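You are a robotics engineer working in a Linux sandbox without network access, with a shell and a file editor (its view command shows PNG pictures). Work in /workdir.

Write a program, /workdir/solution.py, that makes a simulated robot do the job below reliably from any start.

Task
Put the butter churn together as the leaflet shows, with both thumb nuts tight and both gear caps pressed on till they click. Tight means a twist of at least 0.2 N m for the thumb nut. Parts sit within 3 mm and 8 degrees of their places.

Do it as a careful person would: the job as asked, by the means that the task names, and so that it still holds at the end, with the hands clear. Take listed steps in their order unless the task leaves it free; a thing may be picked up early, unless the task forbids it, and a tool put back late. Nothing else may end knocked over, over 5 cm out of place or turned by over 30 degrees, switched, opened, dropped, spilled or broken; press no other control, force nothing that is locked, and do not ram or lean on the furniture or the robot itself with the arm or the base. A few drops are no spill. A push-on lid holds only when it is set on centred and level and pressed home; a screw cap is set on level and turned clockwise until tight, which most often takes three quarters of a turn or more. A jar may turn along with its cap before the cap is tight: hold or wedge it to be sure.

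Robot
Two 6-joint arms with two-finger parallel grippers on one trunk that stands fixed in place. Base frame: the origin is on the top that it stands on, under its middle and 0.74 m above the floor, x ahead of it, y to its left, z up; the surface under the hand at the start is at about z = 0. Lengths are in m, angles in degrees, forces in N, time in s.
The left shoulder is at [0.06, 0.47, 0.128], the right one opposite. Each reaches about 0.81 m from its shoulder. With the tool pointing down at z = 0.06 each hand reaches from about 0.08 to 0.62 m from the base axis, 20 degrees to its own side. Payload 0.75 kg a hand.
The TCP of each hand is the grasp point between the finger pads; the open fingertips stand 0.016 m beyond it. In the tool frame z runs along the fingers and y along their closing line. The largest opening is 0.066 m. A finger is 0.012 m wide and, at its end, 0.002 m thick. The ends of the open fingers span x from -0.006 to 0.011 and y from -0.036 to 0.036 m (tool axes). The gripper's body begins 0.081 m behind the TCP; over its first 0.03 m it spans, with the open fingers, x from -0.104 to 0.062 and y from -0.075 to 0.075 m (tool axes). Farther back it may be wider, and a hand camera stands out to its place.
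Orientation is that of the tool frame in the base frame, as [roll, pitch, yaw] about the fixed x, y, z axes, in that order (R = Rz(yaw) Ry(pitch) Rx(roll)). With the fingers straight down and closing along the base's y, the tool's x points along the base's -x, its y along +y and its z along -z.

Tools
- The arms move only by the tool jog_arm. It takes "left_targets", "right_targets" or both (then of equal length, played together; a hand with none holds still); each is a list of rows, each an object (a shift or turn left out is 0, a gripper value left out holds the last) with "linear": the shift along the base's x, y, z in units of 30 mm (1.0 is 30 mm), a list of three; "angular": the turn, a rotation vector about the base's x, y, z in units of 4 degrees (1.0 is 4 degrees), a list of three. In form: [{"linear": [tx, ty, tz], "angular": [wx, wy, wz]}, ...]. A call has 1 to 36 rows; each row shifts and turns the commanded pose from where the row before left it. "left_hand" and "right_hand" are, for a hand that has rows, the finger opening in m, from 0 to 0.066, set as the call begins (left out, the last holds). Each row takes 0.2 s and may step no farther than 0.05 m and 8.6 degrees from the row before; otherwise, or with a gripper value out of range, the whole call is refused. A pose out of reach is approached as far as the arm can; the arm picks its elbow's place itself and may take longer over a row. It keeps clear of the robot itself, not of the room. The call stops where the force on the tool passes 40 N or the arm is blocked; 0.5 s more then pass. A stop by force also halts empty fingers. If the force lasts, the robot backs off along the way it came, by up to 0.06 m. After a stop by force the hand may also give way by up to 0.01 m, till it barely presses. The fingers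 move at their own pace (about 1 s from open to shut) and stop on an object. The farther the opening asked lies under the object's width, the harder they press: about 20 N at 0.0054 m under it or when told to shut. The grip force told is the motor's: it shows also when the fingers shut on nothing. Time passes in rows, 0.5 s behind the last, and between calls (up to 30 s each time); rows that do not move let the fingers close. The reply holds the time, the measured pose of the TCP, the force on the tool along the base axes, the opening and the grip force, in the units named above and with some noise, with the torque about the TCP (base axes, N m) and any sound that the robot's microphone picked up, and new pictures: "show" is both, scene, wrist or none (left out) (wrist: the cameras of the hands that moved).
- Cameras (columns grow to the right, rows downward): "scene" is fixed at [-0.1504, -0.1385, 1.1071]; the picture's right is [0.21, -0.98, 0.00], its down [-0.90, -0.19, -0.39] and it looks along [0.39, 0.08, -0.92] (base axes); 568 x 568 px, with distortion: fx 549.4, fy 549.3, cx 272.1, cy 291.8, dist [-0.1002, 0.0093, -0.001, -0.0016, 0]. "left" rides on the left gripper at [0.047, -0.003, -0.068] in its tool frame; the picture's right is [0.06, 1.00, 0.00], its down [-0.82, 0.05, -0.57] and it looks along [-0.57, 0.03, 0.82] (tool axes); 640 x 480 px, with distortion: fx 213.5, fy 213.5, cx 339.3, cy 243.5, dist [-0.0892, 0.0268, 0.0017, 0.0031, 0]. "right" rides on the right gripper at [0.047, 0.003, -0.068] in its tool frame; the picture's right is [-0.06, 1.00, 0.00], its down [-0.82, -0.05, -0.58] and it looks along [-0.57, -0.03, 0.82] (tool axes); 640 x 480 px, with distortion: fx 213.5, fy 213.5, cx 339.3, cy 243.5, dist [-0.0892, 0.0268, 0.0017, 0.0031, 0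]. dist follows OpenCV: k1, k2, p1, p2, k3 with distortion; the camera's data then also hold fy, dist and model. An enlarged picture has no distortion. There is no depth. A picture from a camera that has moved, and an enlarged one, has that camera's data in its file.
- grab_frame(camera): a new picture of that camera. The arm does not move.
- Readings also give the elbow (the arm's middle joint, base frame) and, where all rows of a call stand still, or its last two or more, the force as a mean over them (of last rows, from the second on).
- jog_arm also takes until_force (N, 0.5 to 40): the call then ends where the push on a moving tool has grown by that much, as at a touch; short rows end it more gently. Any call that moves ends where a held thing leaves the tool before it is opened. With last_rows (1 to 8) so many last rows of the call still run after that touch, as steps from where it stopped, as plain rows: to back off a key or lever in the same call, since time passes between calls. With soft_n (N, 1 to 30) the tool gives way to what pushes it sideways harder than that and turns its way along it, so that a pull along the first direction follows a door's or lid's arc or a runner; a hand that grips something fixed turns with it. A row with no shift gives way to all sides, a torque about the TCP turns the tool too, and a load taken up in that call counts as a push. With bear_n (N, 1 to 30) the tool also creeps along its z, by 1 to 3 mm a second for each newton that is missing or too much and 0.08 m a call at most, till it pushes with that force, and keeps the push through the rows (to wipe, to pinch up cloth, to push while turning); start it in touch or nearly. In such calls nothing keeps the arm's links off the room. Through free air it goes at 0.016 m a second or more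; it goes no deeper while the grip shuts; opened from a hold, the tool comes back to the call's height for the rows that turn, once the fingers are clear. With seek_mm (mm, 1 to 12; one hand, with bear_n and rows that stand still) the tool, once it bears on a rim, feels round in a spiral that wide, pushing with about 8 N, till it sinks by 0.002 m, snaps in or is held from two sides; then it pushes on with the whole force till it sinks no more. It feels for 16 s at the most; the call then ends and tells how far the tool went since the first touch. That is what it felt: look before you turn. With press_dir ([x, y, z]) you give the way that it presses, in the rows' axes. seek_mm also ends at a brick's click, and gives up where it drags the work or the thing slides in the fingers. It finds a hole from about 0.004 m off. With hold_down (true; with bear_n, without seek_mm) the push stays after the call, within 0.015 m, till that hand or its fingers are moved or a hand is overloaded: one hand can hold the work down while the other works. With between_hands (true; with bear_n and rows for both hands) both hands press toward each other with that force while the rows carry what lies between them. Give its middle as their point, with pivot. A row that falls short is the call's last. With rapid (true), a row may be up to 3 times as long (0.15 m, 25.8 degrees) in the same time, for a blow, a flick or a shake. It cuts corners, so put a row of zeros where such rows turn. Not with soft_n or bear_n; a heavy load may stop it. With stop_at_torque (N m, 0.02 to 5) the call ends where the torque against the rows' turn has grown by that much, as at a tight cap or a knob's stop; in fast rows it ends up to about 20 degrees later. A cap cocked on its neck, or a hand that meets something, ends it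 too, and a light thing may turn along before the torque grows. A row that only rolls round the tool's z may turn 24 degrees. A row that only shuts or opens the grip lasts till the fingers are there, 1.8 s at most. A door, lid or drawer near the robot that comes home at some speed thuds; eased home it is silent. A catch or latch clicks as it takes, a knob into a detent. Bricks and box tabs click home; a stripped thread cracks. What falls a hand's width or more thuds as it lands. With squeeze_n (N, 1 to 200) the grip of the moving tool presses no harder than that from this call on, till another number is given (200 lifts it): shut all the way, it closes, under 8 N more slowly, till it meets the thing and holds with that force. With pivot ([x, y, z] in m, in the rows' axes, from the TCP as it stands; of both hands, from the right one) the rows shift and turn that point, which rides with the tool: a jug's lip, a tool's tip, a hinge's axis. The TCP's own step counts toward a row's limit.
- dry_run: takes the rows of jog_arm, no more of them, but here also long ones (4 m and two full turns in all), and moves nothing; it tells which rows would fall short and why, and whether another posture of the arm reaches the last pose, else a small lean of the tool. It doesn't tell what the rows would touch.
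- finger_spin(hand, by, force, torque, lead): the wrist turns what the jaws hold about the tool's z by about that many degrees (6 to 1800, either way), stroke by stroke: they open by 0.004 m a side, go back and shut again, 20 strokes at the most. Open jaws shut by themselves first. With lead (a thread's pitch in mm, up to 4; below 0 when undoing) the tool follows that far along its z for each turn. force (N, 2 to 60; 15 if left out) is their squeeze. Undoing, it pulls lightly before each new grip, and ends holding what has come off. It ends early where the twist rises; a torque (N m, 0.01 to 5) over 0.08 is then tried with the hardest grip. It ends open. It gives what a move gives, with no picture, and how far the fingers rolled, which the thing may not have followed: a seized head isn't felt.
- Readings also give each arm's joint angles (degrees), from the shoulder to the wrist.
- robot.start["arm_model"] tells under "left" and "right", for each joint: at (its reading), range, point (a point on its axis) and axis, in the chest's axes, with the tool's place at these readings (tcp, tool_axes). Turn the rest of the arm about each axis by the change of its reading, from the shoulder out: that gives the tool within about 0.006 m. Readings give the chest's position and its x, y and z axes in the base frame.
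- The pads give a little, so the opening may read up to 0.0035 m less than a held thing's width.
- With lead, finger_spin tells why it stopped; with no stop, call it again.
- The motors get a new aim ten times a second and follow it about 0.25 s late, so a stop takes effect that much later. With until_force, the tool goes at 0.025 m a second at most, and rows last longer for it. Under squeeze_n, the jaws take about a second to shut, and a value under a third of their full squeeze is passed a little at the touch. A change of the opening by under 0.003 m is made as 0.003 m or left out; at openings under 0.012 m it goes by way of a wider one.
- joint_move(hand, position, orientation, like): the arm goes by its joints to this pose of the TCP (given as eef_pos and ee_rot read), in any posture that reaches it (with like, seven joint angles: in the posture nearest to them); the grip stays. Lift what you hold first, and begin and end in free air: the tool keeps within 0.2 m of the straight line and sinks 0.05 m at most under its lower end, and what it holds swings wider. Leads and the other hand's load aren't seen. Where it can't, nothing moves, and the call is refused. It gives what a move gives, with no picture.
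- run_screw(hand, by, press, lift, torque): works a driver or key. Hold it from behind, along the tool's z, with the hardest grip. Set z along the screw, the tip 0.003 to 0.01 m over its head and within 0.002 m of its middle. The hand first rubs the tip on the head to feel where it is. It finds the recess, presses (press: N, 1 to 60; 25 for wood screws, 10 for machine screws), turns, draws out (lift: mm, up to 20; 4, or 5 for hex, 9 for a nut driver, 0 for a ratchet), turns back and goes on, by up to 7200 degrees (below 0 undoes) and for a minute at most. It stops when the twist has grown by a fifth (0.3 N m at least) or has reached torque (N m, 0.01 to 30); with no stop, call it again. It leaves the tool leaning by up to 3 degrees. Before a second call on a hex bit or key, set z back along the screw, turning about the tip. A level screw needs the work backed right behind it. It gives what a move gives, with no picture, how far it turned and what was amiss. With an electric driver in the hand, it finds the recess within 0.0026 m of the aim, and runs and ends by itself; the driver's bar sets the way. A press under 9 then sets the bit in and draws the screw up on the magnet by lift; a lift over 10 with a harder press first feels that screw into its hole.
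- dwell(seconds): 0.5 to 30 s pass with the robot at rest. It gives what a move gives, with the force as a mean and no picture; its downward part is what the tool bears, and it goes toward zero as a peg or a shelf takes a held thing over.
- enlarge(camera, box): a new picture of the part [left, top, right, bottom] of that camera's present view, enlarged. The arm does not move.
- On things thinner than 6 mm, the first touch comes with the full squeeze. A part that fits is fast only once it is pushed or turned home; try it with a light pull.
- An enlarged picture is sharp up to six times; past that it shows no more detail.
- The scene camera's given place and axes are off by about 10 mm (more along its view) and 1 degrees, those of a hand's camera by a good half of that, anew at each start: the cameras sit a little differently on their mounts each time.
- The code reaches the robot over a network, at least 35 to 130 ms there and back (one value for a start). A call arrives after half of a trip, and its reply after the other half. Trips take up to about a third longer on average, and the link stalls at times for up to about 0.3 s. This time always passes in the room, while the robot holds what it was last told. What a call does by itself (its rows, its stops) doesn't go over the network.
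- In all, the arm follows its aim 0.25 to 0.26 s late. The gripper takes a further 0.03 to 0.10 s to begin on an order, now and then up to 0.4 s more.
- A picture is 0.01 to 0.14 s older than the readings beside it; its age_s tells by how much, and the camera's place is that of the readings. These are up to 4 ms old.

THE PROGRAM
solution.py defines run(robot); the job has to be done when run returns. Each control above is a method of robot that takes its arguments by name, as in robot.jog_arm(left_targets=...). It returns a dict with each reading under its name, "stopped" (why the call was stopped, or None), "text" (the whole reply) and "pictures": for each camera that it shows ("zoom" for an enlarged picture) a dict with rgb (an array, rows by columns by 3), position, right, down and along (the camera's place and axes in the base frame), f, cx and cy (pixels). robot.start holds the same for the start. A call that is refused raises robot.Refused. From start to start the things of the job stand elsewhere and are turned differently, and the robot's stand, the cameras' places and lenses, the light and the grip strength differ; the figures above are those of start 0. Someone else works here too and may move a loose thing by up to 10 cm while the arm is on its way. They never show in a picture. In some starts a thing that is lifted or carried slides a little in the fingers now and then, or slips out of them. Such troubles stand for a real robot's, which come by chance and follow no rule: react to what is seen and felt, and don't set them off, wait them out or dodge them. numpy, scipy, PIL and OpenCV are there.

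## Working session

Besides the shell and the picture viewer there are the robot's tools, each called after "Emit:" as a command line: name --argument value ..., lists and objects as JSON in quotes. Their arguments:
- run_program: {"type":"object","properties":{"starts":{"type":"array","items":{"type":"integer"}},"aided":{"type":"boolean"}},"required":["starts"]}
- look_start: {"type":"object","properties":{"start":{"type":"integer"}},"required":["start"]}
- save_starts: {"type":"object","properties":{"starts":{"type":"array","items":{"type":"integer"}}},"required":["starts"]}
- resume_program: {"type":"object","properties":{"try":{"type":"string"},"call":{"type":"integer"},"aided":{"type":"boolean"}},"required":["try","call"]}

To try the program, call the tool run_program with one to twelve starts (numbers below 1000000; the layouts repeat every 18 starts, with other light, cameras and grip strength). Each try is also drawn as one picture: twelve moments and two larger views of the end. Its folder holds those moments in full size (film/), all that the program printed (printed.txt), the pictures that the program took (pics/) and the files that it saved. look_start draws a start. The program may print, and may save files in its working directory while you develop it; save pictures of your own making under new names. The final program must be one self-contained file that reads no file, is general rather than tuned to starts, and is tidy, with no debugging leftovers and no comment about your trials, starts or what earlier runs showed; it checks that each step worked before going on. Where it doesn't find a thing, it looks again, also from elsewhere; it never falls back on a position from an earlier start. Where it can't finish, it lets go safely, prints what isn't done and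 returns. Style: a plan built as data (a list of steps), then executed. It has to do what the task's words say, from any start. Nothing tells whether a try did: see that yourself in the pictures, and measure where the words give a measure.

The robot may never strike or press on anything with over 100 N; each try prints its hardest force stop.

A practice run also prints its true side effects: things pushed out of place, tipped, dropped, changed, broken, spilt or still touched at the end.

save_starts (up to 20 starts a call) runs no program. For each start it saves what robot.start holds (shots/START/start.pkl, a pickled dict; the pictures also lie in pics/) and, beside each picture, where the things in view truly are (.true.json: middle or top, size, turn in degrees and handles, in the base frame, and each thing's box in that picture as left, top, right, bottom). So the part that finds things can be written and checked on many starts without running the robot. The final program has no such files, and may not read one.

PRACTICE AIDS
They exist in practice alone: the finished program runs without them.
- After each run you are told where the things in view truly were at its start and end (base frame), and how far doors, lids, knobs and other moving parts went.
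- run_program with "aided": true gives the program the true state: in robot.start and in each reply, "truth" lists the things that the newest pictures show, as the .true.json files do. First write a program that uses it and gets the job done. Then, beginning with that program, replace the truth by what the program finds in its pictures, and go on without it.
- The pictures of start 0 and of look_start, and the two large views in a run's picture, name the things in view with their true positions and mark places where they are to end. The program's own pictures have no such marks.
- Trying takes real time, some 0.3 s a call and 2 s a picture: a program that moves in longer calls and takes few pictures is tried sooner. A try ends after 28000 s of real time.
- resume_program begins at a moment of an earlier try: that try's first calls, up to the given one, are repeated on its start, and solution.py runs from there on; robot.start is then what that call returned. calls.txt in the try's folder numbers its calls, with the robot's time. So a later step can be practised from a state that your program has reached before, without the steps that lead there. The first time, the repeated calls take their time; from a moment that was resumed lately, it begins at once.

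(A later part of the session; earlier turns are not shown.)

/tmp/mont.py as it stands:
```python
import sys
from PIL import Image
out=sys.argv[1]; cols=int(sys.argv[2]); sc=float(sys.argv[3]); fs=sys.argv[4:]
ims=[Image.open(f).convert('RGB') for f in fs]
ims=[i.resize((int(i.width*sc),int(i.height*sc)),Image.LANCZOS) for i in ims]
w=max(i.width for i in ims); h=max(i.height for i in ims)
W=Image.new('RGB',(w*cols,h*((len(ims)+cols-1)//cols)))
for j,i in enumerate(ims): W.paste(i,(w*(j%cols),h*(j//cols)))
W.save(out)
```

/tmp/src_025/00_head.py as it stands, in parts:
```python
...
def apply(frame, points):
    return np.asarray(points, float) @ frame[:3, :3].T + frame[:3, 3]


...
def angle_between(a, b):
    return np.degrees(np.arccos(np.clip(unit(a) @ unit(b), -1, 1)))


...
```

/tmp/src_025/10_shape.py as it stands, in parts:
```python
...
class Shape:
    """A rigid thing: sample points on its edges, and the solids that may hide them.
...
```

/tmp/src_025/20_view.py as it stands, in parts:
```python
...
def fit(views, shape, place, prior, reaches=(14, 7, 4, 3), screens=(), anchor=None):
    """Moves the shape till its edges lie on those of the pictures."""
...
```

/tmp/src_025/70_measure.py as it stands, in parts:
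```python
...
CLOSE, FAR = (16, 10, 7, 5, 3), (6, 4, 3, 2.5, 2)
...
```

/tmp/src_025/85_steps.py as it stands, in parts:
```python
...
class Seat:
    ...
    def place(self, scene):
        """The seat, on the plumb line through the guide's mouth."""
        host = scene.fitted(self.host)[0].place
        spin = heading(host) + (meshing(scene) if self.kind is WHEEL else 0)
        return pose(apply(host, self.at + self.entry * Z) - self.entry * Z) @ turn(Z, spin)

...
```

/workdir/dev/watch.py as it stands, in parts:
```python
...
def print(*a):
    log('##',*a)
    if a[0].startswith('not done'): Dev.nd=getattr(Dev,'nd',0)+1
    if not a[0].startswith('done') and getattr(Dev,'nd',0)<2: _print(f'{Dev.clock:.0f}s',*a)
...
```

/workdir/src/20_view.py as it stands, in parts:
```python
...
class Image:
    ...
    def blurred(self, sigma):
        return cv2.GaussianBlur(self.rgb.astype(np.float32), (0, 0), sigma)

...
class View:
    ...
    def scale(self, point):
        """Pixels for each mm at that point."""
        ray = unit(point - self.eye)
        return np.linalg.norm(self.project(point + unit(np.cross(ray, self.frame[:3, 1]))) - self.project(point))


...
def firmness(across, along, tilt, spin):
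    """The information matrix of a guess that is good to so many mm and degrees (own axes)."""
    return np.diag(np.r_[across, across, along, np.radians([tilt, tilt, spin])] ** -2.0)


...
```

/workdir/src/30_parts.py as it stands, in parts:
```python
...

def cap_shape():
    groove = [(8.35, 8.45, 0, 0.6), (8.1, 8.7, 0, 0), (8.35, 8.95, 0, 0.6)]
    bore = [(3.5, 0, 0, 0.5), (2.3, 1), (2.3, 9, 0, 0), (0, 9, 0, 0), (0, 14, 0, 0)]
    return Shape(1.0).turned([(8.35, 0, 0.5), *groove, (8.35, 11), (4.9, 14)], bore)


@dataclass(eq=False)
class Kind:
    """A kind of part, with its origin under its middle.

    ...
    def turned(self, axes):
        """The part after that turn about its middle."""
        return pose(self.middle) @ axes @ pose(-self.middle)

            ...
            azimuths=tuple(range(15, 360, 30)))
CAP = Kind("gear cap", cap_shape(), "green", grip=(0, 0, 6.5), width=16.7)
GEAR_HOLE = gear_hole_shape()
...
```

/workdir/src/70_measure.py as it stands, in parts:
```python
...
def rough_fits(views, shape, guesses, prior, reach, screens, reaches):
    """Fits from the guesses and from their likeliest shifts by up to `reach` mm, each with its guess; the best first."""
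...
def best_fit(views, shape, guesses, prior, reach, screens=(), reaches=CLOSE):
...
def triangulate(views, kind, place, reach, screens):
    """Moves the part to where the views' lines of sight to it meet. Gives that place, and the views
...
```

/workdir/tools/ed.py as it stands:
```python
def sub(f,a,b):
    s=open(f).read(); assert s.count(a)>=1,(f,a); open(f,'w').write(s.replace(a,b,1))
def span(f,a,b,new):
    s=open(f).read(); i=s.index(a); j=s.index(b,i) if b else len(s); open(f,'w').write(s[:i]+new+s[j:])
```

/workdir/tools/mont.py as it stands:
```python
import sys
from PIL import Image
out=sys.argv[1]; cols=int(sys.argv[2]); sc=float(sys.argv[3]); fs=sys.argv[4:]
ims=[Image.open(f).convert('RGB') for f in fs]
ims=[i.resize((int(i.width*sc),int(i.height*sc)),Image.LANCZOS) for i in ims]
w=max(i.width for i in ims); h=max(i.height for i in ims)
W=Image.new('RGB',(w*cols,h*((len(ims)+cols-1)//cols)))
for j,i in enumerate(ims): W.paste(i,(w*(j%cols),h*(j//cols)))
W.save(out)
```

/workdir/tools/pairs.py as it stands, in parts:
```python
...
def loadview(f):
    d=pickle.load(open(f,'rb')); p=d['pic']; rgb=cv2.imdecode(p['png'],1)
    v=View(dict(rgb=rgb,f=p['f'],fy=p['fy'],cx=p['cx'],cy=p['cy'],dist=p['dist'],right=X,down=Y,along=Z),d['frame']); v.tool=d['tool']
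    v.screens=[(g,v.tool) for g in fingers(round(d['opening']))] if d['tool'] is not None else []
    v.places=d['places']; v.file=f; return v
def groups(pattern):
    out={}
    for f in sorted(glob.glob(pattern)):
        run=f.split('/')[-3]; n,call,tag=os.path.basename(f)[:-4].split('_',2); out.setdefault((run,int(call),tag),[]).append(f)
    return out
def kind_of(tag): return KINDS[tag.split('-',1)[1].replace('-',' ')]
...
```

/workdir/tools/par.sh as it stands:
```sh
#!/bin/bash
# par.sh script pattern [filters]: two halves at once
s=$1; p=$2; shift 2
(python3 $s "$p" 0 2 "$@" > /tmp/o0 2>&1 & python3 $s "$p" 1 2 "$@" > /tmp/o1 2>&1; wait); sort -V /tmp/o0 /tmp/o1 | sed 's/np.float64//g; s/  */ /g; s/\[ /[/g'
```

```bash
cd /workdir && cat > /tmp/capvar.py <<'EOF'
exec(open('/workdir/tools/pairs.py').read())
def variant(gw,one,bw):
    groove=[(8.35,8.45,0,gw),(8.1,8.7,0,0),(8.35,8.95,0,0 if one else gw)] if gw else []
    bore=[(3.5,0,0,bw),(2.3,1),(2.3,9,0,0),(0,9,0,0),(0,14,0,0)] if bw else []
    return Shape(1.0).turned([(8.35,0,0.5),*groove,(8.35,11),(4.9,14)],bore)
VAR={'old':variant(0,0,0),'bore':variant(0,0,.5),'g.6':variant(.6,0,.5),'one.6':variant(.6,1,.5),'one.3':variant(.3,1,.5)}
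G=groups('/workdir/runs/025_*/dbg/*gear-cap.pkl')
for (run,call,tag),fs in sorted(G.items()):
    V=[loadview(f) for f in fs]; P=V[0].places[0]
    out=[]
    for n,sh in VAR.items():
        r=best_fit(V,sh,[P],firmness(2,2,3,5),0); out.append(f'{n} {r.score:.2f}/{r.count:.0f}')
    print(run[4:],call,tag[:6],f'tilt {angle_between(P[:3,2],Z):.0f}',' '.join(out))
EOF
python3 /tmp/capvar.py
```

```text
start0 572 loose- tilt 1 old 0.54/191 bore 0.54/191 g.6 0.52/234 one.6 0.51/208 one.3 0.52/196
start0 584 load-g tilt 1 old 0.57/79 bore 0.57/79 g.6 0.57/99 one.6 0.57/87 one.3 0.57/82
start0 587 load-g tilt 2 old 0.70/79 bore 0.70/79 g.6 0.69/99 one.6 0.68/86 one.3 0.69/82
start0 593 load-g tilt 0 old 0.67/79 bore 0.67/79 g.6 0.68/99 one.6 0.68/86 one.3 0.69/82
start0 622 fitted tilt 1 old 0.67/214 bore 0.67/214 g.6 0.61/253 one.6 0.63/224 one.3 0.64/213
start0 647 fitted tilt 1 old 0.67/214 bore 0.67/214 g.6 0.62/255 one.6 0.64/225 one.3 0.64/215
start0 652 loose- tilt 0 old 0.58/214 bore 0.58/214 g.6 0.54/252 one.6 0.55/223 one.3 0.57/213
start0 663 load-g tilt 1 old 0.59/84 bore 0.59/84 g.6 0.56/101 one.6 0.58/88 one.3 0.59/84
start0 666 load-g tilt 2 old 0.66/82 bore 0.66/82 g.6 0.66/101 one.6 0.66/88 one.3 0.67/84
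start0 672 load-g tilt 0 old 0.68/82 bore 0.68/82 g.6 0.68/101 one.6 0.68/88 one.3 0.69/84
start0 696 fitted tilt 1 old 0.66/215 bore 0.66/215 g.6 0.59/254 one.6 0.62/224 one.3 0.63/214
start0 725 fitted tilt 1 old 0.60/215 bore 0.60/215 g.6 0.54/253 one.6 0.56/224 one.3 0.57/213
start12 417 loose- tilt 1 old 0.60/214 bore 0.60/214 g.6 0.54/252 one.6 0.57/224 one.3 0.58/213
start12 432 load-g tilt 1 old 0.69/61 bore 0.69/61 g.6 0.61/80 one.6 0.64/70 one.3 0.66/66
start12 435 load-g tilt 3 old 0.55/62 bore 0.55/62 g.6 0.49/80 one.6 0.50/70 one.3 0.52/66
start12 441 load-g tilt 1 old 0.59/66 bore 0.59/66 g.6 0.52/83 one.6 0.55/73 one.3 0.56/69
start12 471 fitted tilt 0 old 0.68/215 bore 0.68/215 g.6 0.63/254 one.6 0.65/224 one.3 0.66/214
start12 508 fitted tilt 0 old 0.66/215 bore 0.66/215 g.6 0.63/254 one.6 0.63/224 one.3 0.64/213
start12 513 loose- tilt 0 old 0.61/214 bore 0.61/214 g.6 0.60/252 one.6 0.60/224 one.3 0.60/213
start12 524 load-g tilt 1 old 0.75/78 bore 0.75/78 g.6 0.71/99 one.6 0.72/86 one.3 0.73/82
start12 527 load-g tilt 1 old 0.72/78 bore 0.72/78 g.6 0.69/99 one.6 0.69/86 one.3 0.70/82
start12 533 load-g tilt 2 old 0.74/76 bore 0.74/76 g.6 0.71/97 one.6 0.71/84 one.3 0.73/80
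start12 559 fitted tilt 1 old 0.69/215 bore 0.69/215 g.6 0.63/253 one.6 0.65/224 one.3 0.67/213
start12 586 fitted tilt 0 old 0.67/215 bore 0.67/215 g.6 0.61/253 one.6 0.63/224 one.3 0.64/213
start15 419 loose- tilt 87 old 0.65/170 bore 0.65/170 g.6 0.66/197 one.6 0.65/179 one.3 0.65/168
start15 433 load-g tilt 87 old 0.67/88 bore 0.67/88 g.6 0.64/110 one.6 0.65/95 one.3 0.66/90
start15 437 load-g tilt 86 old 0.63/89 bore 0.63/89 g.6 0.61/109 one.6 0.63/94 one.3 0.64/90
start15 464 loose- tilt 1 old 0.68/214 bore 0.68/214 g.6 0.65/253 one.6 0.65/225 one.3 0.66/214
start15 475 load-g tilt 1 old 0.69/67 bore 0.69/67 g.6 0.63/86 one.6 0.65/75 one.3 0.67/71
start15 478 load-g tilt 1 old 0.67/67 bore 0.67/67 g.6 0.64/86 one.6 0.64/75 one.3 0.66/71
start15 484 load-g tilt 0 old 0.68/67 bore 0.68/67 g.6 0.64/86 one.6 0.64/75 one.3 0.66/71
start15 519 fitted tilt 1 old 0.68/215 bore 0.68/215 g.6 0.66/256 one.6 0.65/226 one.3 0.66/215
start15 547 fitted tilt 1 old 0.70/210 bore 0.70/210 g.6 0.68/249 one.6 0.68/220 one.3 0.69/209
start15 552 loose- tilt 90 old 0.62/167 bore 0.62/167 g.6 0.64/189 one.6 0.63/173 one.3 0.62/164
start15 565 load-g tilt 89 old 0.63/68 bore 0.63/68 g.6 0.55/94 one.6 0.59/77 one.3 0.61/72
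start15 568 load-g tilt 63 old 0.59/68 bore 0.59/68 g.6 0.54/89 one.6 0.56/78 one.3 0.57/72
start15 591 loose- tilt 87 old 0.65/108 bore 0.59/127 g.6 0.55/158 one.6 0.56/139 one.3 0.57/128
start15 607 load-g tilt 87 old 0.77/47 bore 0.58/66 g.6 0.56/90 one.6 0.55/81 one.3 0.58/73
start15 610 load-g tilt 64 old 0.82/46 bore 0.61/65 g.6 0.59/88 one.6 0.60/81 one.3 0.60/73
start15 633 loose- tilt 87 old 0.72/155 bore 0.69/182 g.6 0.71/213 one.6 0.70/193 one.3 0.70/181
start15 648 load-g tilt 89 old 0.62/46 bore 0.53/65 g.6 0.56/86 one.6 0.53/78 one.3 0.53/72
start15 651 load-g tilt 64 old 0.72/46 bore 0.55/65 g.6 0.59/85 one.6 0.57/78 one.3 0.57/71
start15 674 loose- tilt 88 old 0.71/159 bore 0.68/190 g.6 0.71/223 one.6 0.69/202 one.3 0.69/190
start15 681 loose- tilt 91 old 0.62/160 bore 0.61/186 g.6 0.62/214 one.6 0.61/193 one.3 0.61/182
start15 698 load-g tilt 90 old 0.55/56 bore 0.49/71 g.6 0.47/90 one.6 0.46/82 one.3 0.47/77
start2 393 loose- tilt 1 old 0.56/210 bore 0.56/210 g.6 0.53/248 one.6 0.55/220 one.3 0.56/209
start2 404 load-g tilt 1 old 0.62/71 bore 0.62/71 g.6 0.55/91 one.6 0.58/79 one.3 0.60/75
start2 407 load-g tilt 1 old 0.61/70 bore 0.61/70 g.6 0.58/91 one.6 0.58/79 one.3 0.60/75
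start2 413 load-g tilt 0 old 0.63/69 bore 0.63/69 g.6 0.59/91 one.6 0.59/79 one.3 0.61/75
start2 434 fitted tilt 1 old 0.68/216 bore 0.68/216 g.6 0.64/255 one.6 0.65/225 one.3 0.66/214
start2 470 fitted tilt 1 old 0.72/208 bore 0.72/208 g.6 0.66/245 one.6 0.69/217 one.3 0.70/206
start8 402 loose- tilt 0 old 0.63/207 bore 0.63/207 g.6 0.59/243 one.6 0.59/216 one.3 0.64/205
start8 415 load-g tilt 1 old 0.71/58 bore 0.71/58 g.6 0.64/74 one.6 0.66/66 one.3 0.69/61
start8 418 load-g tilt 3 old 0.58/61 bore 0.58/61 g.6 0.52/75 one.6 0.54/67 one.3 0.56/64
start8 424 load-g tilt 1 old 0.64/59 bore 0.64/59 g.6 0.57/75 one.6 0.60/66 one.3 0.61/62
start8 451 fitted tilt 1 old 0.74/194 bore 0.74/194 g.6 0.69/227 one.6 0.70/202 one.3 0.72/193
start8 478 fitted tilt 1 old 0.70/209 bore 0.70/209 g.6 0.66/246 one.6 0.68/218 one.3 0.69/207
start8 483 loose- tilt 0 old 0.33/214 bore 0.33/214 g.6 0.62/253 one.6 0.63/224 one.3 0.32/213
start8 488 loose- tilt 172 old 0.39/155 bore 0.31/194 g.6 0.24/231 one.6 0.27/210 one.3 0.29/196
start8 524 loose- tilt 0 old 0.34/214 bore 0.34/214 g.6 0.61/252 one.6 0.62/224 one.3 0.34/214
```

```bash
cd /workdir && tools/par.sh tools/loose.py '025_*' gear-cap
```

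```text
start0 572 ar cap ok s=0.45 (was 0.54) n=234 err [4 -1 2] tilt 1/0 cap:0.45 cap:0.45 3s
start0 652 ar cap LOST s=0.41 (was 0.58) n=252 err [5 -1 2] tilt 0/0 cap:0.40 cap:0.41 3s
start2 393 ar cap LOST s=0.33 (was 0.57) n=248 err [-2 4 0] tilt 2/0 cap:0.32 cap:0.33 3s
start8 402 ar cap ok s=0.64 (was 0.69) n=244 err [1 3 2] tilt 1/0 cap:0.64 1s
start8 483 ar cap ok s=0.51 (was 0.64) n=254 err [1 4 0] tilt 0/0 cap:0.51 1s
start8 488 ar cap ok s=0.44 (was 0.40) n=251 err [1 4 1] tilt 1/0 cap:0.44 cap:0.44 3s
start8 524 ar cap ok s=0.53 (was 0.63) n=254 err [0 2 -1] tilt 0/0 cap:0.53 1s
start12 417 ar cap ok s=0.48 (was 0.60) n=252 err [5 -1 2] tilt 0/0 cap:0.48 cap:0.48 3s
start12 513 ar cap LOST s=0.41 (was 0.62) n=253 err [4 -1 1] tilt 0/0 cap:0.41 cap:0.41 3s
start15 419 ar cap ok s=0.66 (was 0.65) n=199 err [-4 3 2] tilt 87/87 cap:0.27 cap:0.66 2s
start15 464 ar cap ok s=0.46 (was 0.68) n=253 err [-5 3 1] tilt 1/0 cap:0.46 cap:0.46 3s
start15 552 ar cap ok s=0.66 (was 0.62) n=190 err [-3 3 2] tilt 90/90 cap:0.65 cap:0.66 2s
start15 591 ar cap ok s=0.59 (was 0.66) n=169 err [-4 1 1] tilt 91/90 cap:0.59 cap:0.58 2s
start15 633 ar cap ok s=0.68 (was 0.72) n=213 err [-4 1 1] tilt 87/87 cap:0.68 cap:0.68 3s
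start15 674 ar cap ok s=0.69 (was 0.48) n=223 err [-4 1 1] tilt 90/90 cap:0.69 cap:0.69 3s
start15 681 ar cap ok s=0.62 (was 0.62) n=216 err [-4 -3 2] tilt 91/90 cap:0.62 cap:0.62 3s
```

```bash
cd /workdir && cat > /tmp/d1.py <<'EOF'
exec(open('/workdir/tools/pairs.py').read())
for pat in ('025_start2/dbg/*_393_loose-*','025_start0/dbg/*_652_loose-*','025_start12/dbg/*_513_loose-*'):
    V=[loadview(f) for f in sorted(glob.glob('/workdir/runs/'+pat+'.pkl'))]; P=V[0].places[0]; kind=CAP
    print('saved',P[:3,3],[round(fit([v],kind.shape,P,firmness(.5,.5,.3,.3),(5,3)).score,2) for v in V], 'joint',fit(V,kind.shape,P,firmness(4,4,8,8),(5,3)).score, 'joint CLOSE',fit(V,kind.shape,P,firmness(4,4,8,8),CLOSE).score)
    for v in V:
        r=rough_fits([v],kind.shape,[P],firmness(5,5,2,2),18,(),CLOSE[1:4]); print('  single',[(round(f.score,2),(f.place[:3,3]-P[:3,3]).round(1)) for f,_ in r], v.scale(P[:3,3]))
    Q,seen=triangulate(V,kind,P,18,()); print('  tri',Q[:3,3]-P[:3,3],[s.eye-v.eye for s,v in zip(seen,V)])
    for reaches in (CLOSE,CLOSE[1:],CLOSE[2:]):
        f=fit(seen,kind.shape,Q,firmness(4,4,8,8),reaches); print('  fit',round(f.score,2),f.place[:3,3]-P[:3,3],angle_between(f.place[:3,2],Z))
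EOF
python3 /tmp/d1.py; python3 tools/mont.py /tmp/m.jpg 2 0.8 /tmp/lo/025_start2_393_*.jpg /tmp/lo/025_start12_513_*.jpg
```

```text
saved [427.27 152.47  11.62] [np.float64(0.53), np.float64(0.56)] joint 0.3962731170105935 joint CLOSE 0.3923562790587416
  single [(np.float64(0.71), array([-1.4, -0.5,  2.4])), (np.float64(0.71), array([-1.4, -0.5,  2.4])), (np.float64(0.27), array([-1.3, -0.5, -5.4]))] 7.876206094323168
  single [(np.float64(0.76), array([0.4, 0.8, 2.5])), (np.float64(0.76), array([0.5, 0.9, 2.5])), (np.float64(0.24), array([3.4, 4.1, 1.3]))] 7.960901211092226
  tri [-0.02  0.04 -0.06] [array([ 0.14, -0.14,  0.03]), array([-0.14,  0.14, -0.03])]
  fit 0.32 [ 0.03 -0.06  0.08] 1.4851998503815669
  fit 0.32 [ 0.04 -0.07  0.08] 1.5473463248647563
  fit 0.32 [ 0.04 -0.07  0.08] 1.5326743261195301
saved [399.8  431.17   1.84] [np.float64(0.63), np.float64(0.46)] joint 0.3609489921167593 joint CLOSE 0.3660354330045431
  single [(np.float64(0.76), array([0.8, 0.5, 1.7])), (np.float64(0.76), array([0.8, 0.5, 1.7])), (np.float64(0.33), array([ 1.3,  0.5, -5.1]))] 7.8042271530194345
  single [(np.float64(0.62), array([-1.4,  0.2,  2.2])), (np.float64(0.62), array([-1.4,  0.2,  2.2])), (np.float64(0.24), array([-1.6,  0.2, -5.1]))] 7.7008854361958585
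  tri [-0.08  0.08 -0.06] [array([-0.12,  0.26, -0.06]), array([ 0.12, -0.26,  0.06])]
  fit 0.41 [-0.07  0.14  0.02] 0.4315913713760457
  fit 0.41 [-0.06  0.12  0.02] 0.4829000498705631
  fit 0.4 [-0.06  0.12  0.02] 0.4805355045521231
saved [381.85 301.96  12.98] [np.float64(0.64), np.float64(0.56)] joint 0.4379446740623012 joint CLOSE 0.4390524028756783
  single [(np.float64(0.77), array([0.1, 1.4, 1.7])), (np.float64(0.77), array([0.1, 1.4, 1.7])), (np.float64(0.19), array([ 2.1,  4.4, -5.8]))] 7.975425258985388
  single [(np.float64(0.74), array([-1.1, -0.6,  2. ])), (np.float64(0.74), array([-1.1, -0.6,  2. ])), (np.float64(0.24), array([-0.9, -0.6, -6.1]))] 7.851070503869975
  tri [-0.05  0.05 -0.02] [array([-0.19,  0.06, -0.06]), array([ 0.19, -0.06,  0.06])]
  fit 0.41 [-0.15  0.06  0.03] 0.4314733467842257
  fit 0.41 [-0.16  0.06  0.03] 0.4596607054166798
  fit 0.41 [-0.15  0.06  0.03] 0.4265724402645218
```

View /tmp/m.jpg

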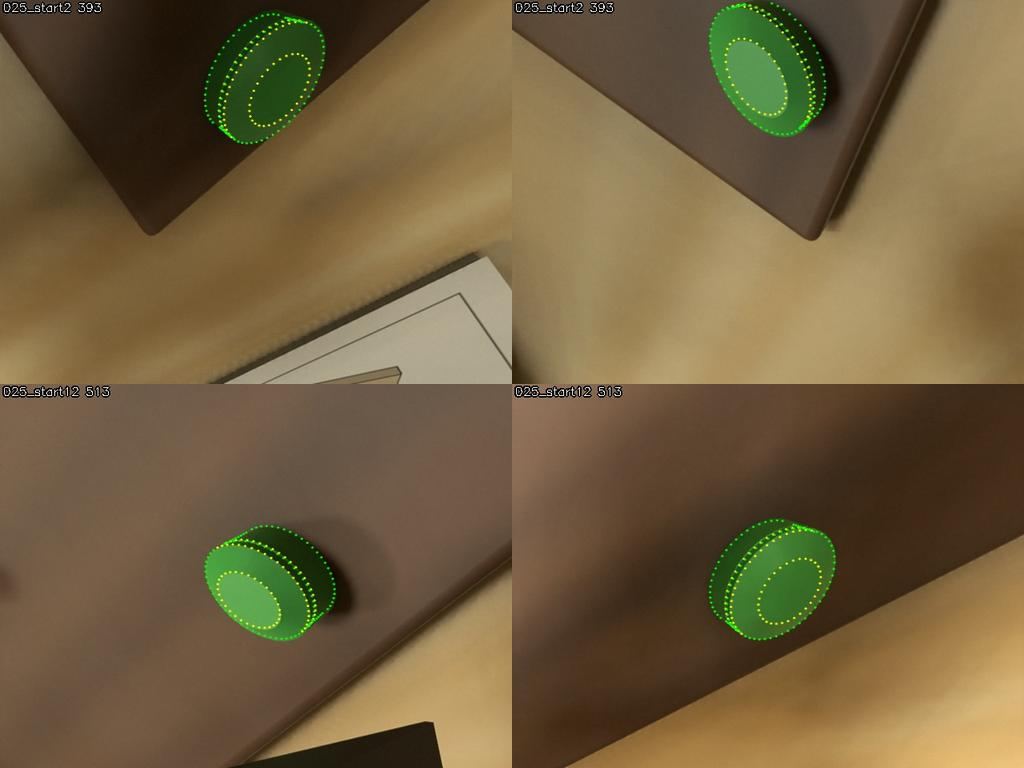

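```bash
cd /workdir && cat > /tmp/d2.py <<'EOF'
exec(open('/workdir/tools/pairs.py').read())
G=groups('/workdir/runs/02[45]_*/dbg/*_loose-*.pkl'); G.update(groups('/workdir/runs/02[45]_*/dbg/*_fitted-*.pkl')); out={}
for (run,call,tag),fs in sorted(G.items()):
    kind=kind_of(tag)
    if kind.size>30: continue
    V=[loadview(f) for f in fs]; P=V[0].places[0]
    if len(V)<2: continue
    F=[fit([v],kind.shape,P,firmness(8,8,1,1),(7,5,4,3)) for v in V]
    if min(f.score for f in F)<.55: continue
    Q,_=triangulate(V,kind,P,0,()); m=apply(Q,kind.middle)
    r=np.mean([np.linalg.norm(m-v.eye)/np.linalg.norm(apply(f.place,kind.middle)-v.eye) for f,v in zip(F,V)])
    out.setdefault((kind.name,tag[:5]),[]).append(round(100*(r-1),1))
for k,v in out.items(): print(k,np.median(v).round(1),[float(x) for x in v])
EOF
python3 /tmp/d2.py
```

```text
('thumb nut', 'loose') -0.2 [-0.1, -0.3, -0.1, -0.6, 0.2, -0.1, -0.2, -0.7]
('thumb nut', 'fitte') 0.0 [-0.3, 0.1, -0.0, -0.1, -0.1, 0.1, -0.1, 0.1, -0.2, 0.0, -0.2, -0.2, -0.1, 0.1, -0.0, 0.1, 0.1, -0.2, 0.4, 0.3]
('bushing', 'loose') -0.2 [-0.2, -0.3, 0.3, 0.4, -0.3, 0.3, -0.4]
('bushing', 'fitte') 0.1 [0.3, -0.1, 0.3, 0.0, 0.2, -0.2]
('small gear', 'loose') 0.3 [0.3, 0.2, 0.3, 0.3, -0.1, -0.1, 0.8]
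('small gear', 'fitte') 0.2 [0.2, 0.0, 0.3, -0.1, 0.2]
('gear cap', 'loose') 1.2 [1.4, 1.6, 1.8, 0.1, 1.6, -0.2, 0.7, 0.3, 2.3, 0.5, 1.3, 1.1]
('gear cap', 'fitte') 1.1 [1.1, 1.1, 1.1, 1.4, 1.6, 1.0, 1.1, 1.3, 1.3, 1.2, 0.9, 0.7, 0.7]
('spacer', 'loose') 0.7 [0.7]
('spacer', 'fitte') -0.1 [-0.1]
```

```bash
cd /workdir && cat > /tmp/d3.py <<'EOF'
exec(open('/workdir/tools/pairs.py').read())
G=groups('/workdir/runs/025_*/dbg/*_loose-gear-cap.pkl'); G.update(groups('/workdir/runs/025_*/dbg/*_fitted-gear-cap.pkl')); D=[]
for (run,call,tag),fs in sorted(G.items()):
    V=[loadview(f) for f in fs]; P=V[0].places[0]
    if len(V)<2: continue
    Q,seen=triangulate(V,CAP,P,0,())
    if min(fit([v],CAP.shape,Q,firmness(8,8,1,1),(10,7,5,4,3)).score for v in V)>.5: D.append((seen,Q))
print(len(D)); D=D[::2]
for s,_ in D:
    for v in s: v.image._b=v.image.blurred(.8)
Image.blurred=lambda s,sigma: s._b
def shape(p):
    R,zc,rt,H,zg,wg,rb=p
    return Shape(1.0).turned([(R,0,max(rb,0)),(R,zg-wg,0,.6),(R-.25,zg,0,0),(R,zg+wg,0,.6),(R,zc),(rt,H)],[(3.5,0,0,.5),(2.3,1),(2.3,9,0,0),(0,9,0,0),(0,H,0,0)])
def score(p):
    sh=shape(p); return np.mean([fit(s,sh,Q,firmness(2,2,2,2),(6,4,3)).score for s,Q in D])
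p=np.array([8.35,11,4.9,14,8.7,.25,.5]); best=score(p); print(best)
for step in (.3,.2,.1,.1,.05):
    for i in range(len(p)):
        for sg in (1,-1):
            while True:
                q=p.copy(); q[i]+=sg*step; s=score(q) if q[5]>.04 else 0
                if s>best: p,best=q,s
                else: break
    print(step,p,round(best,3),flush=True)
EOF
python3 /tmp/d3.py
```

```text
26
0.5389322935257501
0.3 [ 8.35 11.    4.9  14.    8.7   0.25  0.2 ] 0.55
0.2 [ 8.55 10.8   5.1  13.8   8.5   0.45  0.6 ] 0.65
0.1 [ 8.55 10.7   5.   13.8   8.5   0.35  0.5 ] 0.667
0.1 [ 8.55 10.7   5.   13.8   8.5   0.35  0.5 ] 0.667
0.05 [ 8.5  10.8   5.   13.85  8.5   0.4   0.45] 0.692
```

```bash
cd /workdir && python3 - <<'EOF'
exec(open('/workdir/tools/ed.py').read())
span('src/30_parts.py','def cap_shape','\n\n@dataclass','''def cap_shape():
    groove = [(8.5, 8.15, 0, 0.6), (8.25, 8.55, 0, 0), (8.5, 8.95, 0, 0.6)]
    bore = [(3.5, 0, 0, 0.5), (2.3, 1), (2.3, 9, 0, 0), (0, 9, 0, 0), (0, 13.9, 0, 0)]
    return Shape(1.0).turned([(8.5, 0, 0.5), *groove, (8.5, 10.85), (5, 13.9)], bore)
''')
sub('src/30_parts.py','width=16.7','width=17')
EOF
time tools/par.sh tools/loose.py '025_*' | cut -c1-170
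```

```text
start0 39 shaft ok s=0.61 (was 0.62) n=532 err [4 -1 1] tilt 1/0 dyaw -0 aft:0.61 2s
start0 120 lid ok s=0.50 (was 0.53) n=732 err [4 -1 1] tilt 1/0 dyaw -0 lid:0.50 lid:0.50 7s
start0 182 mb nut ok s=0.75 (was 0.76) n=195 err [4 0 1] tilt 0/0 nut:0.75 ear:0.12 ing:0.28 3s
start0 366 ushing ok s=0.64 (was 0.66) n=230 err [4 1 0] tilt 0/0 ing:0.64 nut:0.34 ear:0.14 3s
start0 436 l gear ok s=0.84 (was 0.86) n=275 err [4 -2 0] tilt 0/0 dyaw -1 {0: (0.92), -30: (0.18), 30: (0.17)} ear:0.84 nut:0.18 ing:0.15 3s
start0 502 wheel ok s=0.73 (was 0.73) n=458 err [5 0 1] tilt 9/9 dyaw 0 eel:0.73 2s
start0 572 ar cap ok s=0.61 (was 0.54) n=231 err [4 -1 2] tilt 1/0 cap:0.61 1s
start0 652 ar cap ok s=0.67 (was 0.58) n=257 err [5 -1 2] tilt 0/0 cap:0.67 1s
start1 39 shaft ok s=0.67 (was 0.67) n=460 err [3 0 0] tilt 0/0 dyaw -1 aft:0.67 2s
start1 95 shaft ok s=0.71 (was 0.51) n=390 err [1 -1 1] tilt 91/90 dyaw 8 aft:0.71 2s
start1 137 shaft ok s=0.59 (was 0.40) n=513 err [1 0 1] tilt 90/90 dyaw 16 aft:0.59 2s
start2 39 shaft ok s=0.62 (was 0.62) n=529 err [-4 4 0] tilt 0/0 dyaw 1 aft:0.62 3s
start2 115 paddle ok s=0.65 (was 0.68) n=314 err [-2 0 0] tilt 0/0 dyaw 1 dle:0.65 2s
start2 198 lid ok s=0.55 (was 0.58) n=771 err [4 4 1] tilt 1/0 dyaw 1 lid:0.55 4s
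start2 265 ushing ok s=0.76 (was 0.78) n=238 err [-1 3 -1] tilt 1/0 ing:0.76 nut:0.51 ear:0.16 3s
start2 326 l gear ok s=0.90 (was 0.91) n=281 err [7 2 0] tilt 0/0 dyaw 1 {0: (0.97), -30: (0.17), 30: (0.19)} ear:0.90 nut:0.18 ing:0.16 3s
start2 393 ar cap ok s=0.65 (was 0.57) n=252 err [-2 5 0] tilt 0/0 cap:0.65 1s
start4 38 lid ok s=0.51 (was 0.55) n=783 err [12 -1 2] tilt 0/0 dyaw 0 lid:0.51 4s
start4 100 mb nut ok s=0.81 (was 0.81) n=201 err [13 0 1] tilt 0/0 nut:0.81 ear:0.16 ing:0.33 3s
start4 275 mb nut ok s=0.69 (was 0.68) n=190 err [13 0 0] tilt 55/55 nut:0.20 nut:0.69 ear:0.12 ing:0.20 4s
start7 38 lid ok s=0.52 (was 0.55) n=749 err [6 1 1] tilt 1/0 dyaw 0 lid:0.52 4s
start7 116 lid ok s=0.49 (was 0.53) n=569 err [7 1 1] tilt 1/0 dyaw 1 lid:0.49 lid:0.49 8s
start7 178 mb nut ok s=0.53 (was 0.33) n=169 err [6 -1 0] tilt 65/65 nut:0.21 nut:0.53 ear:0.29 ing:0.27 5s
start7 214 mb nut LOST s=0.52 (was 0.46) n=192 err [62 456 8] tilt 1/65 nut:0.52 ear:0.13 ing:0.61 3s
start7 252 mb nut ok s=0.66 (was 0.70) n=197 err [5 -1 0] tilt 1/0 nut:0.66 ear:0.14 ing:0.32 3s
start7 406 mb nut LOST s=0.19 (was 0.19) n=114 err [115 290 -97] tilt 9/0 nut:0.19 nut:0.18 ear:0.11 ing:0.22 4s
start7 441 mb nut LOST s=0.29 (was 0.46) n=162 err [-15 18 -23] tilt 93/0 nut:0.14 nut:0.29 ear:0.31 ing:0.20 4s
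start7 467 mb nut ok s=0.55 (was 0.59) n=195 err [7 -2 3] tilt 0/0 nut:0.55 ear:0.12 ing:0.21 3s
start8 39 shaft ok s=0.67 (was 0.68) n=490 err [0 3 -1] tilt 0/0 dyaw -1 aft:0.67 2s
start8 101 lid ok s=0.52 (was 0.56) n=701 err [0 4 3] tilt 1/0 dyaw 0 lid:0.52 4s
start8 162 ushing ok s=0.68 (was 0.69) n=221 err [0 1 1] tilt 0/0 ing:0.68 nut:0.45 ear:0.16 3s
start8 228 l gear ok s=0.70 (was 0.56) n=281 err [0 7 0] tilt 0/0 dyaw 0 {0: (0.78), -30: (0.18), 30: (0.17)} ear:0.70 nut:0.17 ing:0.12 4s
start8 336 wheel ok s=0.78 (was 0.75) n=486 err [1 6 0] tilt 12/11 dyaw 1 eel:0.78 2s
start8 402 ar cap ok s=0.56 (was 0.69) n=245 err [1 3 2] tilt 0/0 cap:0.56 1s
start8 483 ar cap ok s=0.63 (was 0.64) n=253 err [1 4 0] tilt 0/0 cap:0.63 1s
start8 488 ar cap ok s=0.60 (was 0.40) n=249 err [1 4 0] tilt 0/0 cap:0.60 1s
start8 524 ar cap ok s=0.60 (was 0.63) n=252 err [1 2 -1] tilt 1/0 cap:0.60 1s
start12 39 shaft ok s=0.70 (was 0.71) n=526 err [2 0 0] tilt 0/0 dyaw 1 aft:0.70 2s
start12 107 lid ok s=0.49 (was 0.53) n=728 err [6 0 2] tilt 0/0 dyaw 0 lid:0.49 lid:0.49 7s
start12 174 ushing ok s=0.61 (was 0.61) n=207 err [4 -1 1] tilt 1/0 ing:0.61 nut:0.30 ear:0.12 3s
start12 239 l gear ok s=0.81 (was 0.82) n=222 err [7 -1 0] tilt 0/0 dyaw -0 {0: (0.85), -30: (0.17), 30: (0.16)} ear:0.81 nut:0.20 ing:0.14 3s
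start12 291 l gear ok s=0.85 (was 0.86) n=284 err [6 -1 0] tilt 0/0 dyaw -0 {0: (0.83), -30: (0.16), 30: (0.17)} ear:0.85 nut:0.17 ing:0.14 3s
start12 366 wheel ok s=0.68 (was 0.69) n=440 err [5 0 1] tilt 1/0 dyaw 0 eel:0.68 2s
start12 417 ar cap ok s=0.65 (was 0.60) n=256 err [5 -1 2] tilt 0/0 cap:0.65 1s
start12 513 ar cap ok s=0.72 (was 0.62) n=253 err [4 -1 1] tilt 0/0 cap:0.72 1s
start14 38 shaft ok s=0.66 (was 0.67) n=526 err [1 1 1] tilt 0/0 dyaw -1 aft:0.66 3s
start14 102 lid ok s=0.49 (was 0.54) n=779 err [3 0 2] tilt 1/0 dyaw -0 lid:0.49 lid:0.49 8s
start14 164 ushing ok s=0.76 (was 0.76) n=226 err [1 1 1] tilt 0/0 ing:0.76 nut:0.53 ear:0.18 3s
start14 220 ushing ok s=0.71 (was 0.74) n=222 err [3 0 1] tilt 1/0 ing:0.71 nut:0.53 ear:0.16 3s
start14 296 l gear ok s=0.78 (was 0.36) n=272 err [3 0 1] tilt 30/30 dyaw -3 {0: (0.94), -30: (0.32), 30: (0.23)} ear:0.78 ear:0.78 nut:0.19 ing:0.17 5s
start14 345 l gear LOST s=0.15 (was 0.17) n=255 err [-230 27 -5] tilt 1/30 dyaw -44 {0: (0.18), -30: (0.2), 30: (0.23)} ear:0.15 ear:0.13 nut:0.70 ing:0.31 5s
start15 39 shaft ok s=0.68 (was 0.69) n=535 err [-5 2 0] tilt 0/0 dyaw 0 aft:0.68 3s
start15 111 lid ok s=0.48 (was 0.52) n=662 err [-3 -2 1] tilt 0/0 dyaw 0 lid:0.48 lid:0.48 8s
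start15 182 ushing ok s=0.69 (was 0.71) n=210 err [-4 2 1] tilt 1/0 ing:0.69 nut:0.49 ear:0.18 3s
start15 254 l gear ok s=0.88 (was 0.86) n=277 err [-3 -2 2] tilt 0/0 dyaw 0 {0: (0.77), -30: (0.13), 30: (0.15)} ear:0.88 nut:0.19 ing:0.16 3s
start15 326 wheel ok s=0.72 (was 0.76) n=481 err [-2 -2 0] tilt 1/0 dyaw 0 eel:0.72 2s
start15 419 ar cap ok s=0.61 (was 0.65) n=199 err [-4 3 2] tilt 87/87 cap:0.26 cap:0.61 3s
start15 464 ar cap ok s=0.75 (was 0.68) n=251 err [-5 3 1] tilt 1/0 cap:0.75 1s
start15 552 ar cap ok s=0.58 (was 0.62) n=191 err [-3 3 2] tilt 90/90 cap:0.58 cap:0.58 3s
start15 591 ar cap ok s=0.66 (was 0.66) n=166 err [-4 1 0] tilt 91/90 cap:0.65 cap:0.66 2s
start15 633 ar cap ok s=0.68 (was 0.72) n=210 err [-4 1 1] tilt 88/87 cap:0.68 cap:0.67 3s
start15 674 ar cap ok s=0.67 (was 0.48) n=223 err [-4 1 1] tilt 90/90 cap:0.67 cap:0.67 3s
start15 681 ar cap ok s=0.57 (was 0.62) n=217 err [-4 -3 2] tilt 91/90 cap:0.57 cap:0.57 3s
start16 39 shaft ok s=0.67 (was 0.67) n=520 err [5 1 0] tilt 0/0 dyaw 0 aft:0.67 3s
start16 99 paddle ok s=0.57 (was 0.29) n=297 err [5 -2 1] tilt 13/13 dyaw -0 dle:0.57 2s
start16 137 paddle ok s=0.75 (was 0.77) n=284 err [5 -1 0] tilt 0/0 dyaw 0 dle:0.75 2s
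start16 217 spacer ok s=0.68 (was 0.74) n=270 err [5 0 1] tilt 0/0 cer:0.68 1s
start16 285 paddle ok s=0.42 (was 0.36) n=284 err [225 164 21] tilt 50/13 dyaw 4 dle:0.20 dle:0.42 8s
real	1m51.393s
user	3m25.157s
sys	0m0.534s
```

```bash
cd /workdir && grep -h ">>" runs/02[45]_*/log.txt | sed -E 's/^\[[0-9]+ [0-9]+s\]//; s/[0-9.]+/N/g' | sort | uniq -c | sort -rn | head -20 | cut -c1-220; for s in 0 2 8 12 15; do echo start $s; grep -E "INSPECT gear cap|snap|bear|STEP 1[2-5]" runs/025_start$s/log.txt | cut -c1-150 | sed -E 's/  +/ /g'; done
```

```text
    107    >> jog_arm None hardest press of base, trunk or arm so far: N N
     10    >> jog_arm None left hand out of reach, approached as far as the arm can: row N (row N: the arm is stretched; short by N m and N degrees)
      9    >> jog_arm stopped in row N (left hand): the torque grew by the amount asked; the commanded pose is now the measured one stopped in row N (left hand): the torque grew by the amount asked; the commanded pose is
      7    >> jog_arm stopped in row N (right hand): the torque grew by the amount asked; the commanded pose is now the measured one stopped in row N (right hand): the torque grew by the amount asked; the commanded pose 
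      7    >> jog_arm None heard: snap
      3    >> jog_arm None right hand out of reach, approached as far as the arm can: row N (row N: the arm is stretched; short by N m and N degrees)
      2    >> jog_arm stopped in row N (left hand): the arm was blocked (upper arm on something outside); the commanded pose is now the measured one the left upper arm leant on something, up to N N | hardest press of bas
      1    >> jog_arm stopped in row N (right hand): the held thing left the tool; the commanded pose is now the measured one heard: thud | stopped in row N (right hand): the held thing left the tool; the commanded pose 
      1    >> jog_arm stopped in row N (left hand): the held thing left the tool; the commanded pose is now the measured one stopped in row N (left hand): the held thing left the tool; the commanded pose is now the measu
      1    >> jog_arm None the left upper arm leant on something, up to N N | hardest press of base, trunk or arm so far: N N
      1    >> jog_arm None right hand out of reach, approached as far as the arm can: row N (row N: joint N at its end (N is at the shoulder); short by N m and N degrees)
      1    >> jog_arm None heard: thud
start 0
[33 40s] STEP 0 stand the shaft in the jar's bearing
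[114 153s] ## done: stand the shaft in the jar's bearing
[566 708s] STEP 12 set a gear cap onto the shaft
[615 768s] >> jog_arm None heard: snap
[622 774s] INSPECT gear cap height -0.1 miss [-0.3 -0.8 -0.1] TRUE [270. 3. 155.] foot 148 yaw -65 tilt 0 TRUE [270. 3. 72.] foot 0 yaw -81 til
[622 774s] STEP 13 press the shaft's cap home
[632 788s] bear 12 [274.4 -1.2 180.1] F [-0.3 0.8 13.1]
[633 792s] bear 20 [274.5 -1.2 180.1] F [-1.8 3. 20.3]
[634 796s] bear 30 [274.6 -1.7 180.2] F [-2.9 8.4 30.7]
[647 807s] INSPECT gear cap height -0.2 miss [-0.2 -0.9 -0.2] TRUE [270. 3. 155.] foot 148 yaw -65 tilt 0 TRUE [270. 3. 72.] foot 0 yaw -81 til
[647 807s] STEP 14 set the other gear cap onto the axle
[696 867s] INSPECT gear cap height 1.0 miss [ 0.2 -0.2 1. ] TRUE [325. 10. 156.] foot 149 yaw 159 tilt 0 TRUE [270. 3. 72.] foot 0 yaw -81 tilt
[696 867s] STEP 15 press the axle's cap home
[710 884s] >> jog_arm None heard: snap
[710 884s] bear 12 [329.7 10.6 181. ] F [-0.5 2.9 12.7]
[711 888s] bear 20 [329.8 10.7 181. ] F [-4.1 7.4 22.1]
[712 892s] bear 30 [330.3 11. 181.1] F [-6.9 12.2 30.6]
[725 906s] INSPECT gear cap height 0.8 miss [ 0.2 -0.3 0.8] TRUE [325. 10. 155.] foot 148 yaw 158 tilt 0 TRUE [270. 3. 72.] foot 0 yaw -81 tilt
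start 2
[33 39s] STEP 0 stand the shaft in the jar's bearing
[110 142s] ## done: stand the shaft in the jar's bearing
[387 438s] STEP 12 set a gear cap onto the shaft
[434 497s] INSPECT gear cap height 1.5 miss [ 0. -0.3 1.5] TRUE [325. -52. 156.] foot 149 yaw 64 tilt 0 TRUE [325. -52. 72.] foot 0 yaw -80 tilt 
[434 497s] STEP 13 press the shaft's cap home
[454 518s] >> jog_arm None heard: snap
[454 518s] bear 12 [328.8 -51.4 179.5] F [ 0.4 -1.8 13.7]
[455 522s] bear 20 [329. -52. 179.3] F [-0.2 3.2 21.6]
[456 525s] bear 30 [329.8 -53.3 179.1] F [-3.7 8.8 31.5]
[470 540s] INSPECT gear cap height 1.0 miss [ 0.2 -0.6 1. ] TRUE [325. -52. 155.] foot 148 yaw 62 tilt 0 TRUE [325. -52. 72.] foot 0 yaw -80 tilt 
start 8
[33 40s] STEP 0 stand the shaft in the jar's bearing
[95 138s] ## done: stand the shaft in the jar's bearing
[396 475s] STEP 12 set a gear cap onto the shaft
[451 548s] INSPECT gear cap height 0.7 miss [-0.4 -1.2 0.7] TRUE [318. -39. 156.] foot 149 yaw -158 tilt 0 TRUE [318. -40. 72.] foot 0 yaw -90 til
[451 548s] STEP 13 press the shaft's cap home
[462 564s] >> jog_arm None heard: snap
[462 564s] bear 12 [321.7 -36.9 181. ] F [ 0.9 -1.4 13.5]
[463 567s] bear 20 [321.9 -37.2 180.9] F [-2.6 3.7 21.4]
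[464 571s] bear 30 [321.9 -37.9 180.7] F [-5.2 9.7 32.2]
[478 583s] INSPECT gear cap height 0.5 miss [-0.3 -1.3 0.5] TRUE [318. -40. 155.] foot 148 yaw -158 tilt 0 TRUE [318. -40. 72.] foot 0 yaw -90 til
[478 583s] STEP 14 set the other gear cap onto the axle
[483 594s] STEP 14 set the other gear cap onto the axle
[518 653s] STEP 14 set the other gear cap onto the axle
start 12
[33 39s] STEP 0 stand the shaft in the jar's bearing
[101 136s] ## done: stand the shaft in the jar's bearing
[411 513s] STEP 12 set a gear cap onto the shaft
[463 596s] >> jog_arm None heard: snap
[471 606s] INSPECT gear cap height 0.3 miss [-0. -0.2 0.3] TRUE [268. 10. 155.] foot 148 yaw -47 tilt 0 TRUE [268. 10. 72.] foot 0 yaw -90 tilt
[471 606s] STEP 13 press the shaft's cap home
[493 630s] bear 12 [273.5 5.4 180.3] F [ 0.2 -1.8 13.4]
[494 634s] bear 20 [274.7 4.5 180.6] F [-1.1 1.3 21.3]
[495 637s] bear 30 [274.6 4.2 180.6] F [-3. 5.2 31.3]
[508 653s] INSPECT gear cap height 0.4 miss [-0. -0.2 0.4] TRUE [268. 10. 155.] foot 148 yaw -47 tilt 0 TRUE [268. 10. 72.] foot 0 yaw -90 tilt
[508 653s] STEP 14 set the other gear cap onto the axle
[559 714s] INSPECT gear cap height 1.6 miss [-0.4 -0.1 1.6] TRUE [322. 10. 156.] foot 149 yaw 102 tilt 0 TRUE [268. 10. 72.] foot 0 yaw -90 tilt
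[559 714s] STEP 15 press the axle's cap home
[571 729s] >> jog_arm None heard: snap
[571 729s] bear 12 [327.5 8.4 180.6] F [-3.1 1.9 12.9]
[572 732s] bear 20 [327.6 8.6 180.7] F [-4.2 5.6 21.4]
[573 736s] bear 30 [335.5 9. 181.1] F [-3.9 8.7 32.2]
[586 750s] INSPECT gear cap height 0.5 miss [ 0.4 -0.4 0.5] TRUE [324. 8. 155.] foot 148 yaw 102 tilt 0 TRUE [268. 10. 72.] foot 0 yaw -90 tilt
start 15
[33 39s] STEP 0 stand the shaft in the jar's bearing
[105 143s] ## done: stand the shaft in the jar's bearing
[413 447s] STEP 12 set a gear cap onto the shaft
[458 510s] STEP 12 set a gear cap onto the shaft
[519 582s] INSPECT gear cap height 1.3 miss [-0.2 0.1 1.3] TRUE [274. -56. 156.] foot 149 yaw 25 tilt 0 TRUE [274. -56. 72.] foot 0 yaw -85 tilt 
[519 582s] STEP 13 press the shaft's cap home
[531 596s] >> jog_arm None heard: snap
[531 596s] bear 12 [268.8 -56.7 180. ] F [ 0.6 -1. 12.2]
[532 600s] bear 20 [269.3 -57.3 179.7] F [-1. 2.9 21.7]
[533 603s] bear 30 [269.8 -58.3 179.9] F [-3.4 10.2 31.7]
[547 615s] INSPECT gear cap height 0.1 miss [ 0.3 -0.2 0.1] TRUE [274. -57. 155.] foot 148 yaw 25 tilt 0 TRUE [274. -56. 72.] foot 0 yaw -85 tilt 
[547 615s] STEP 14 set the other gear cap onto the axle
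```

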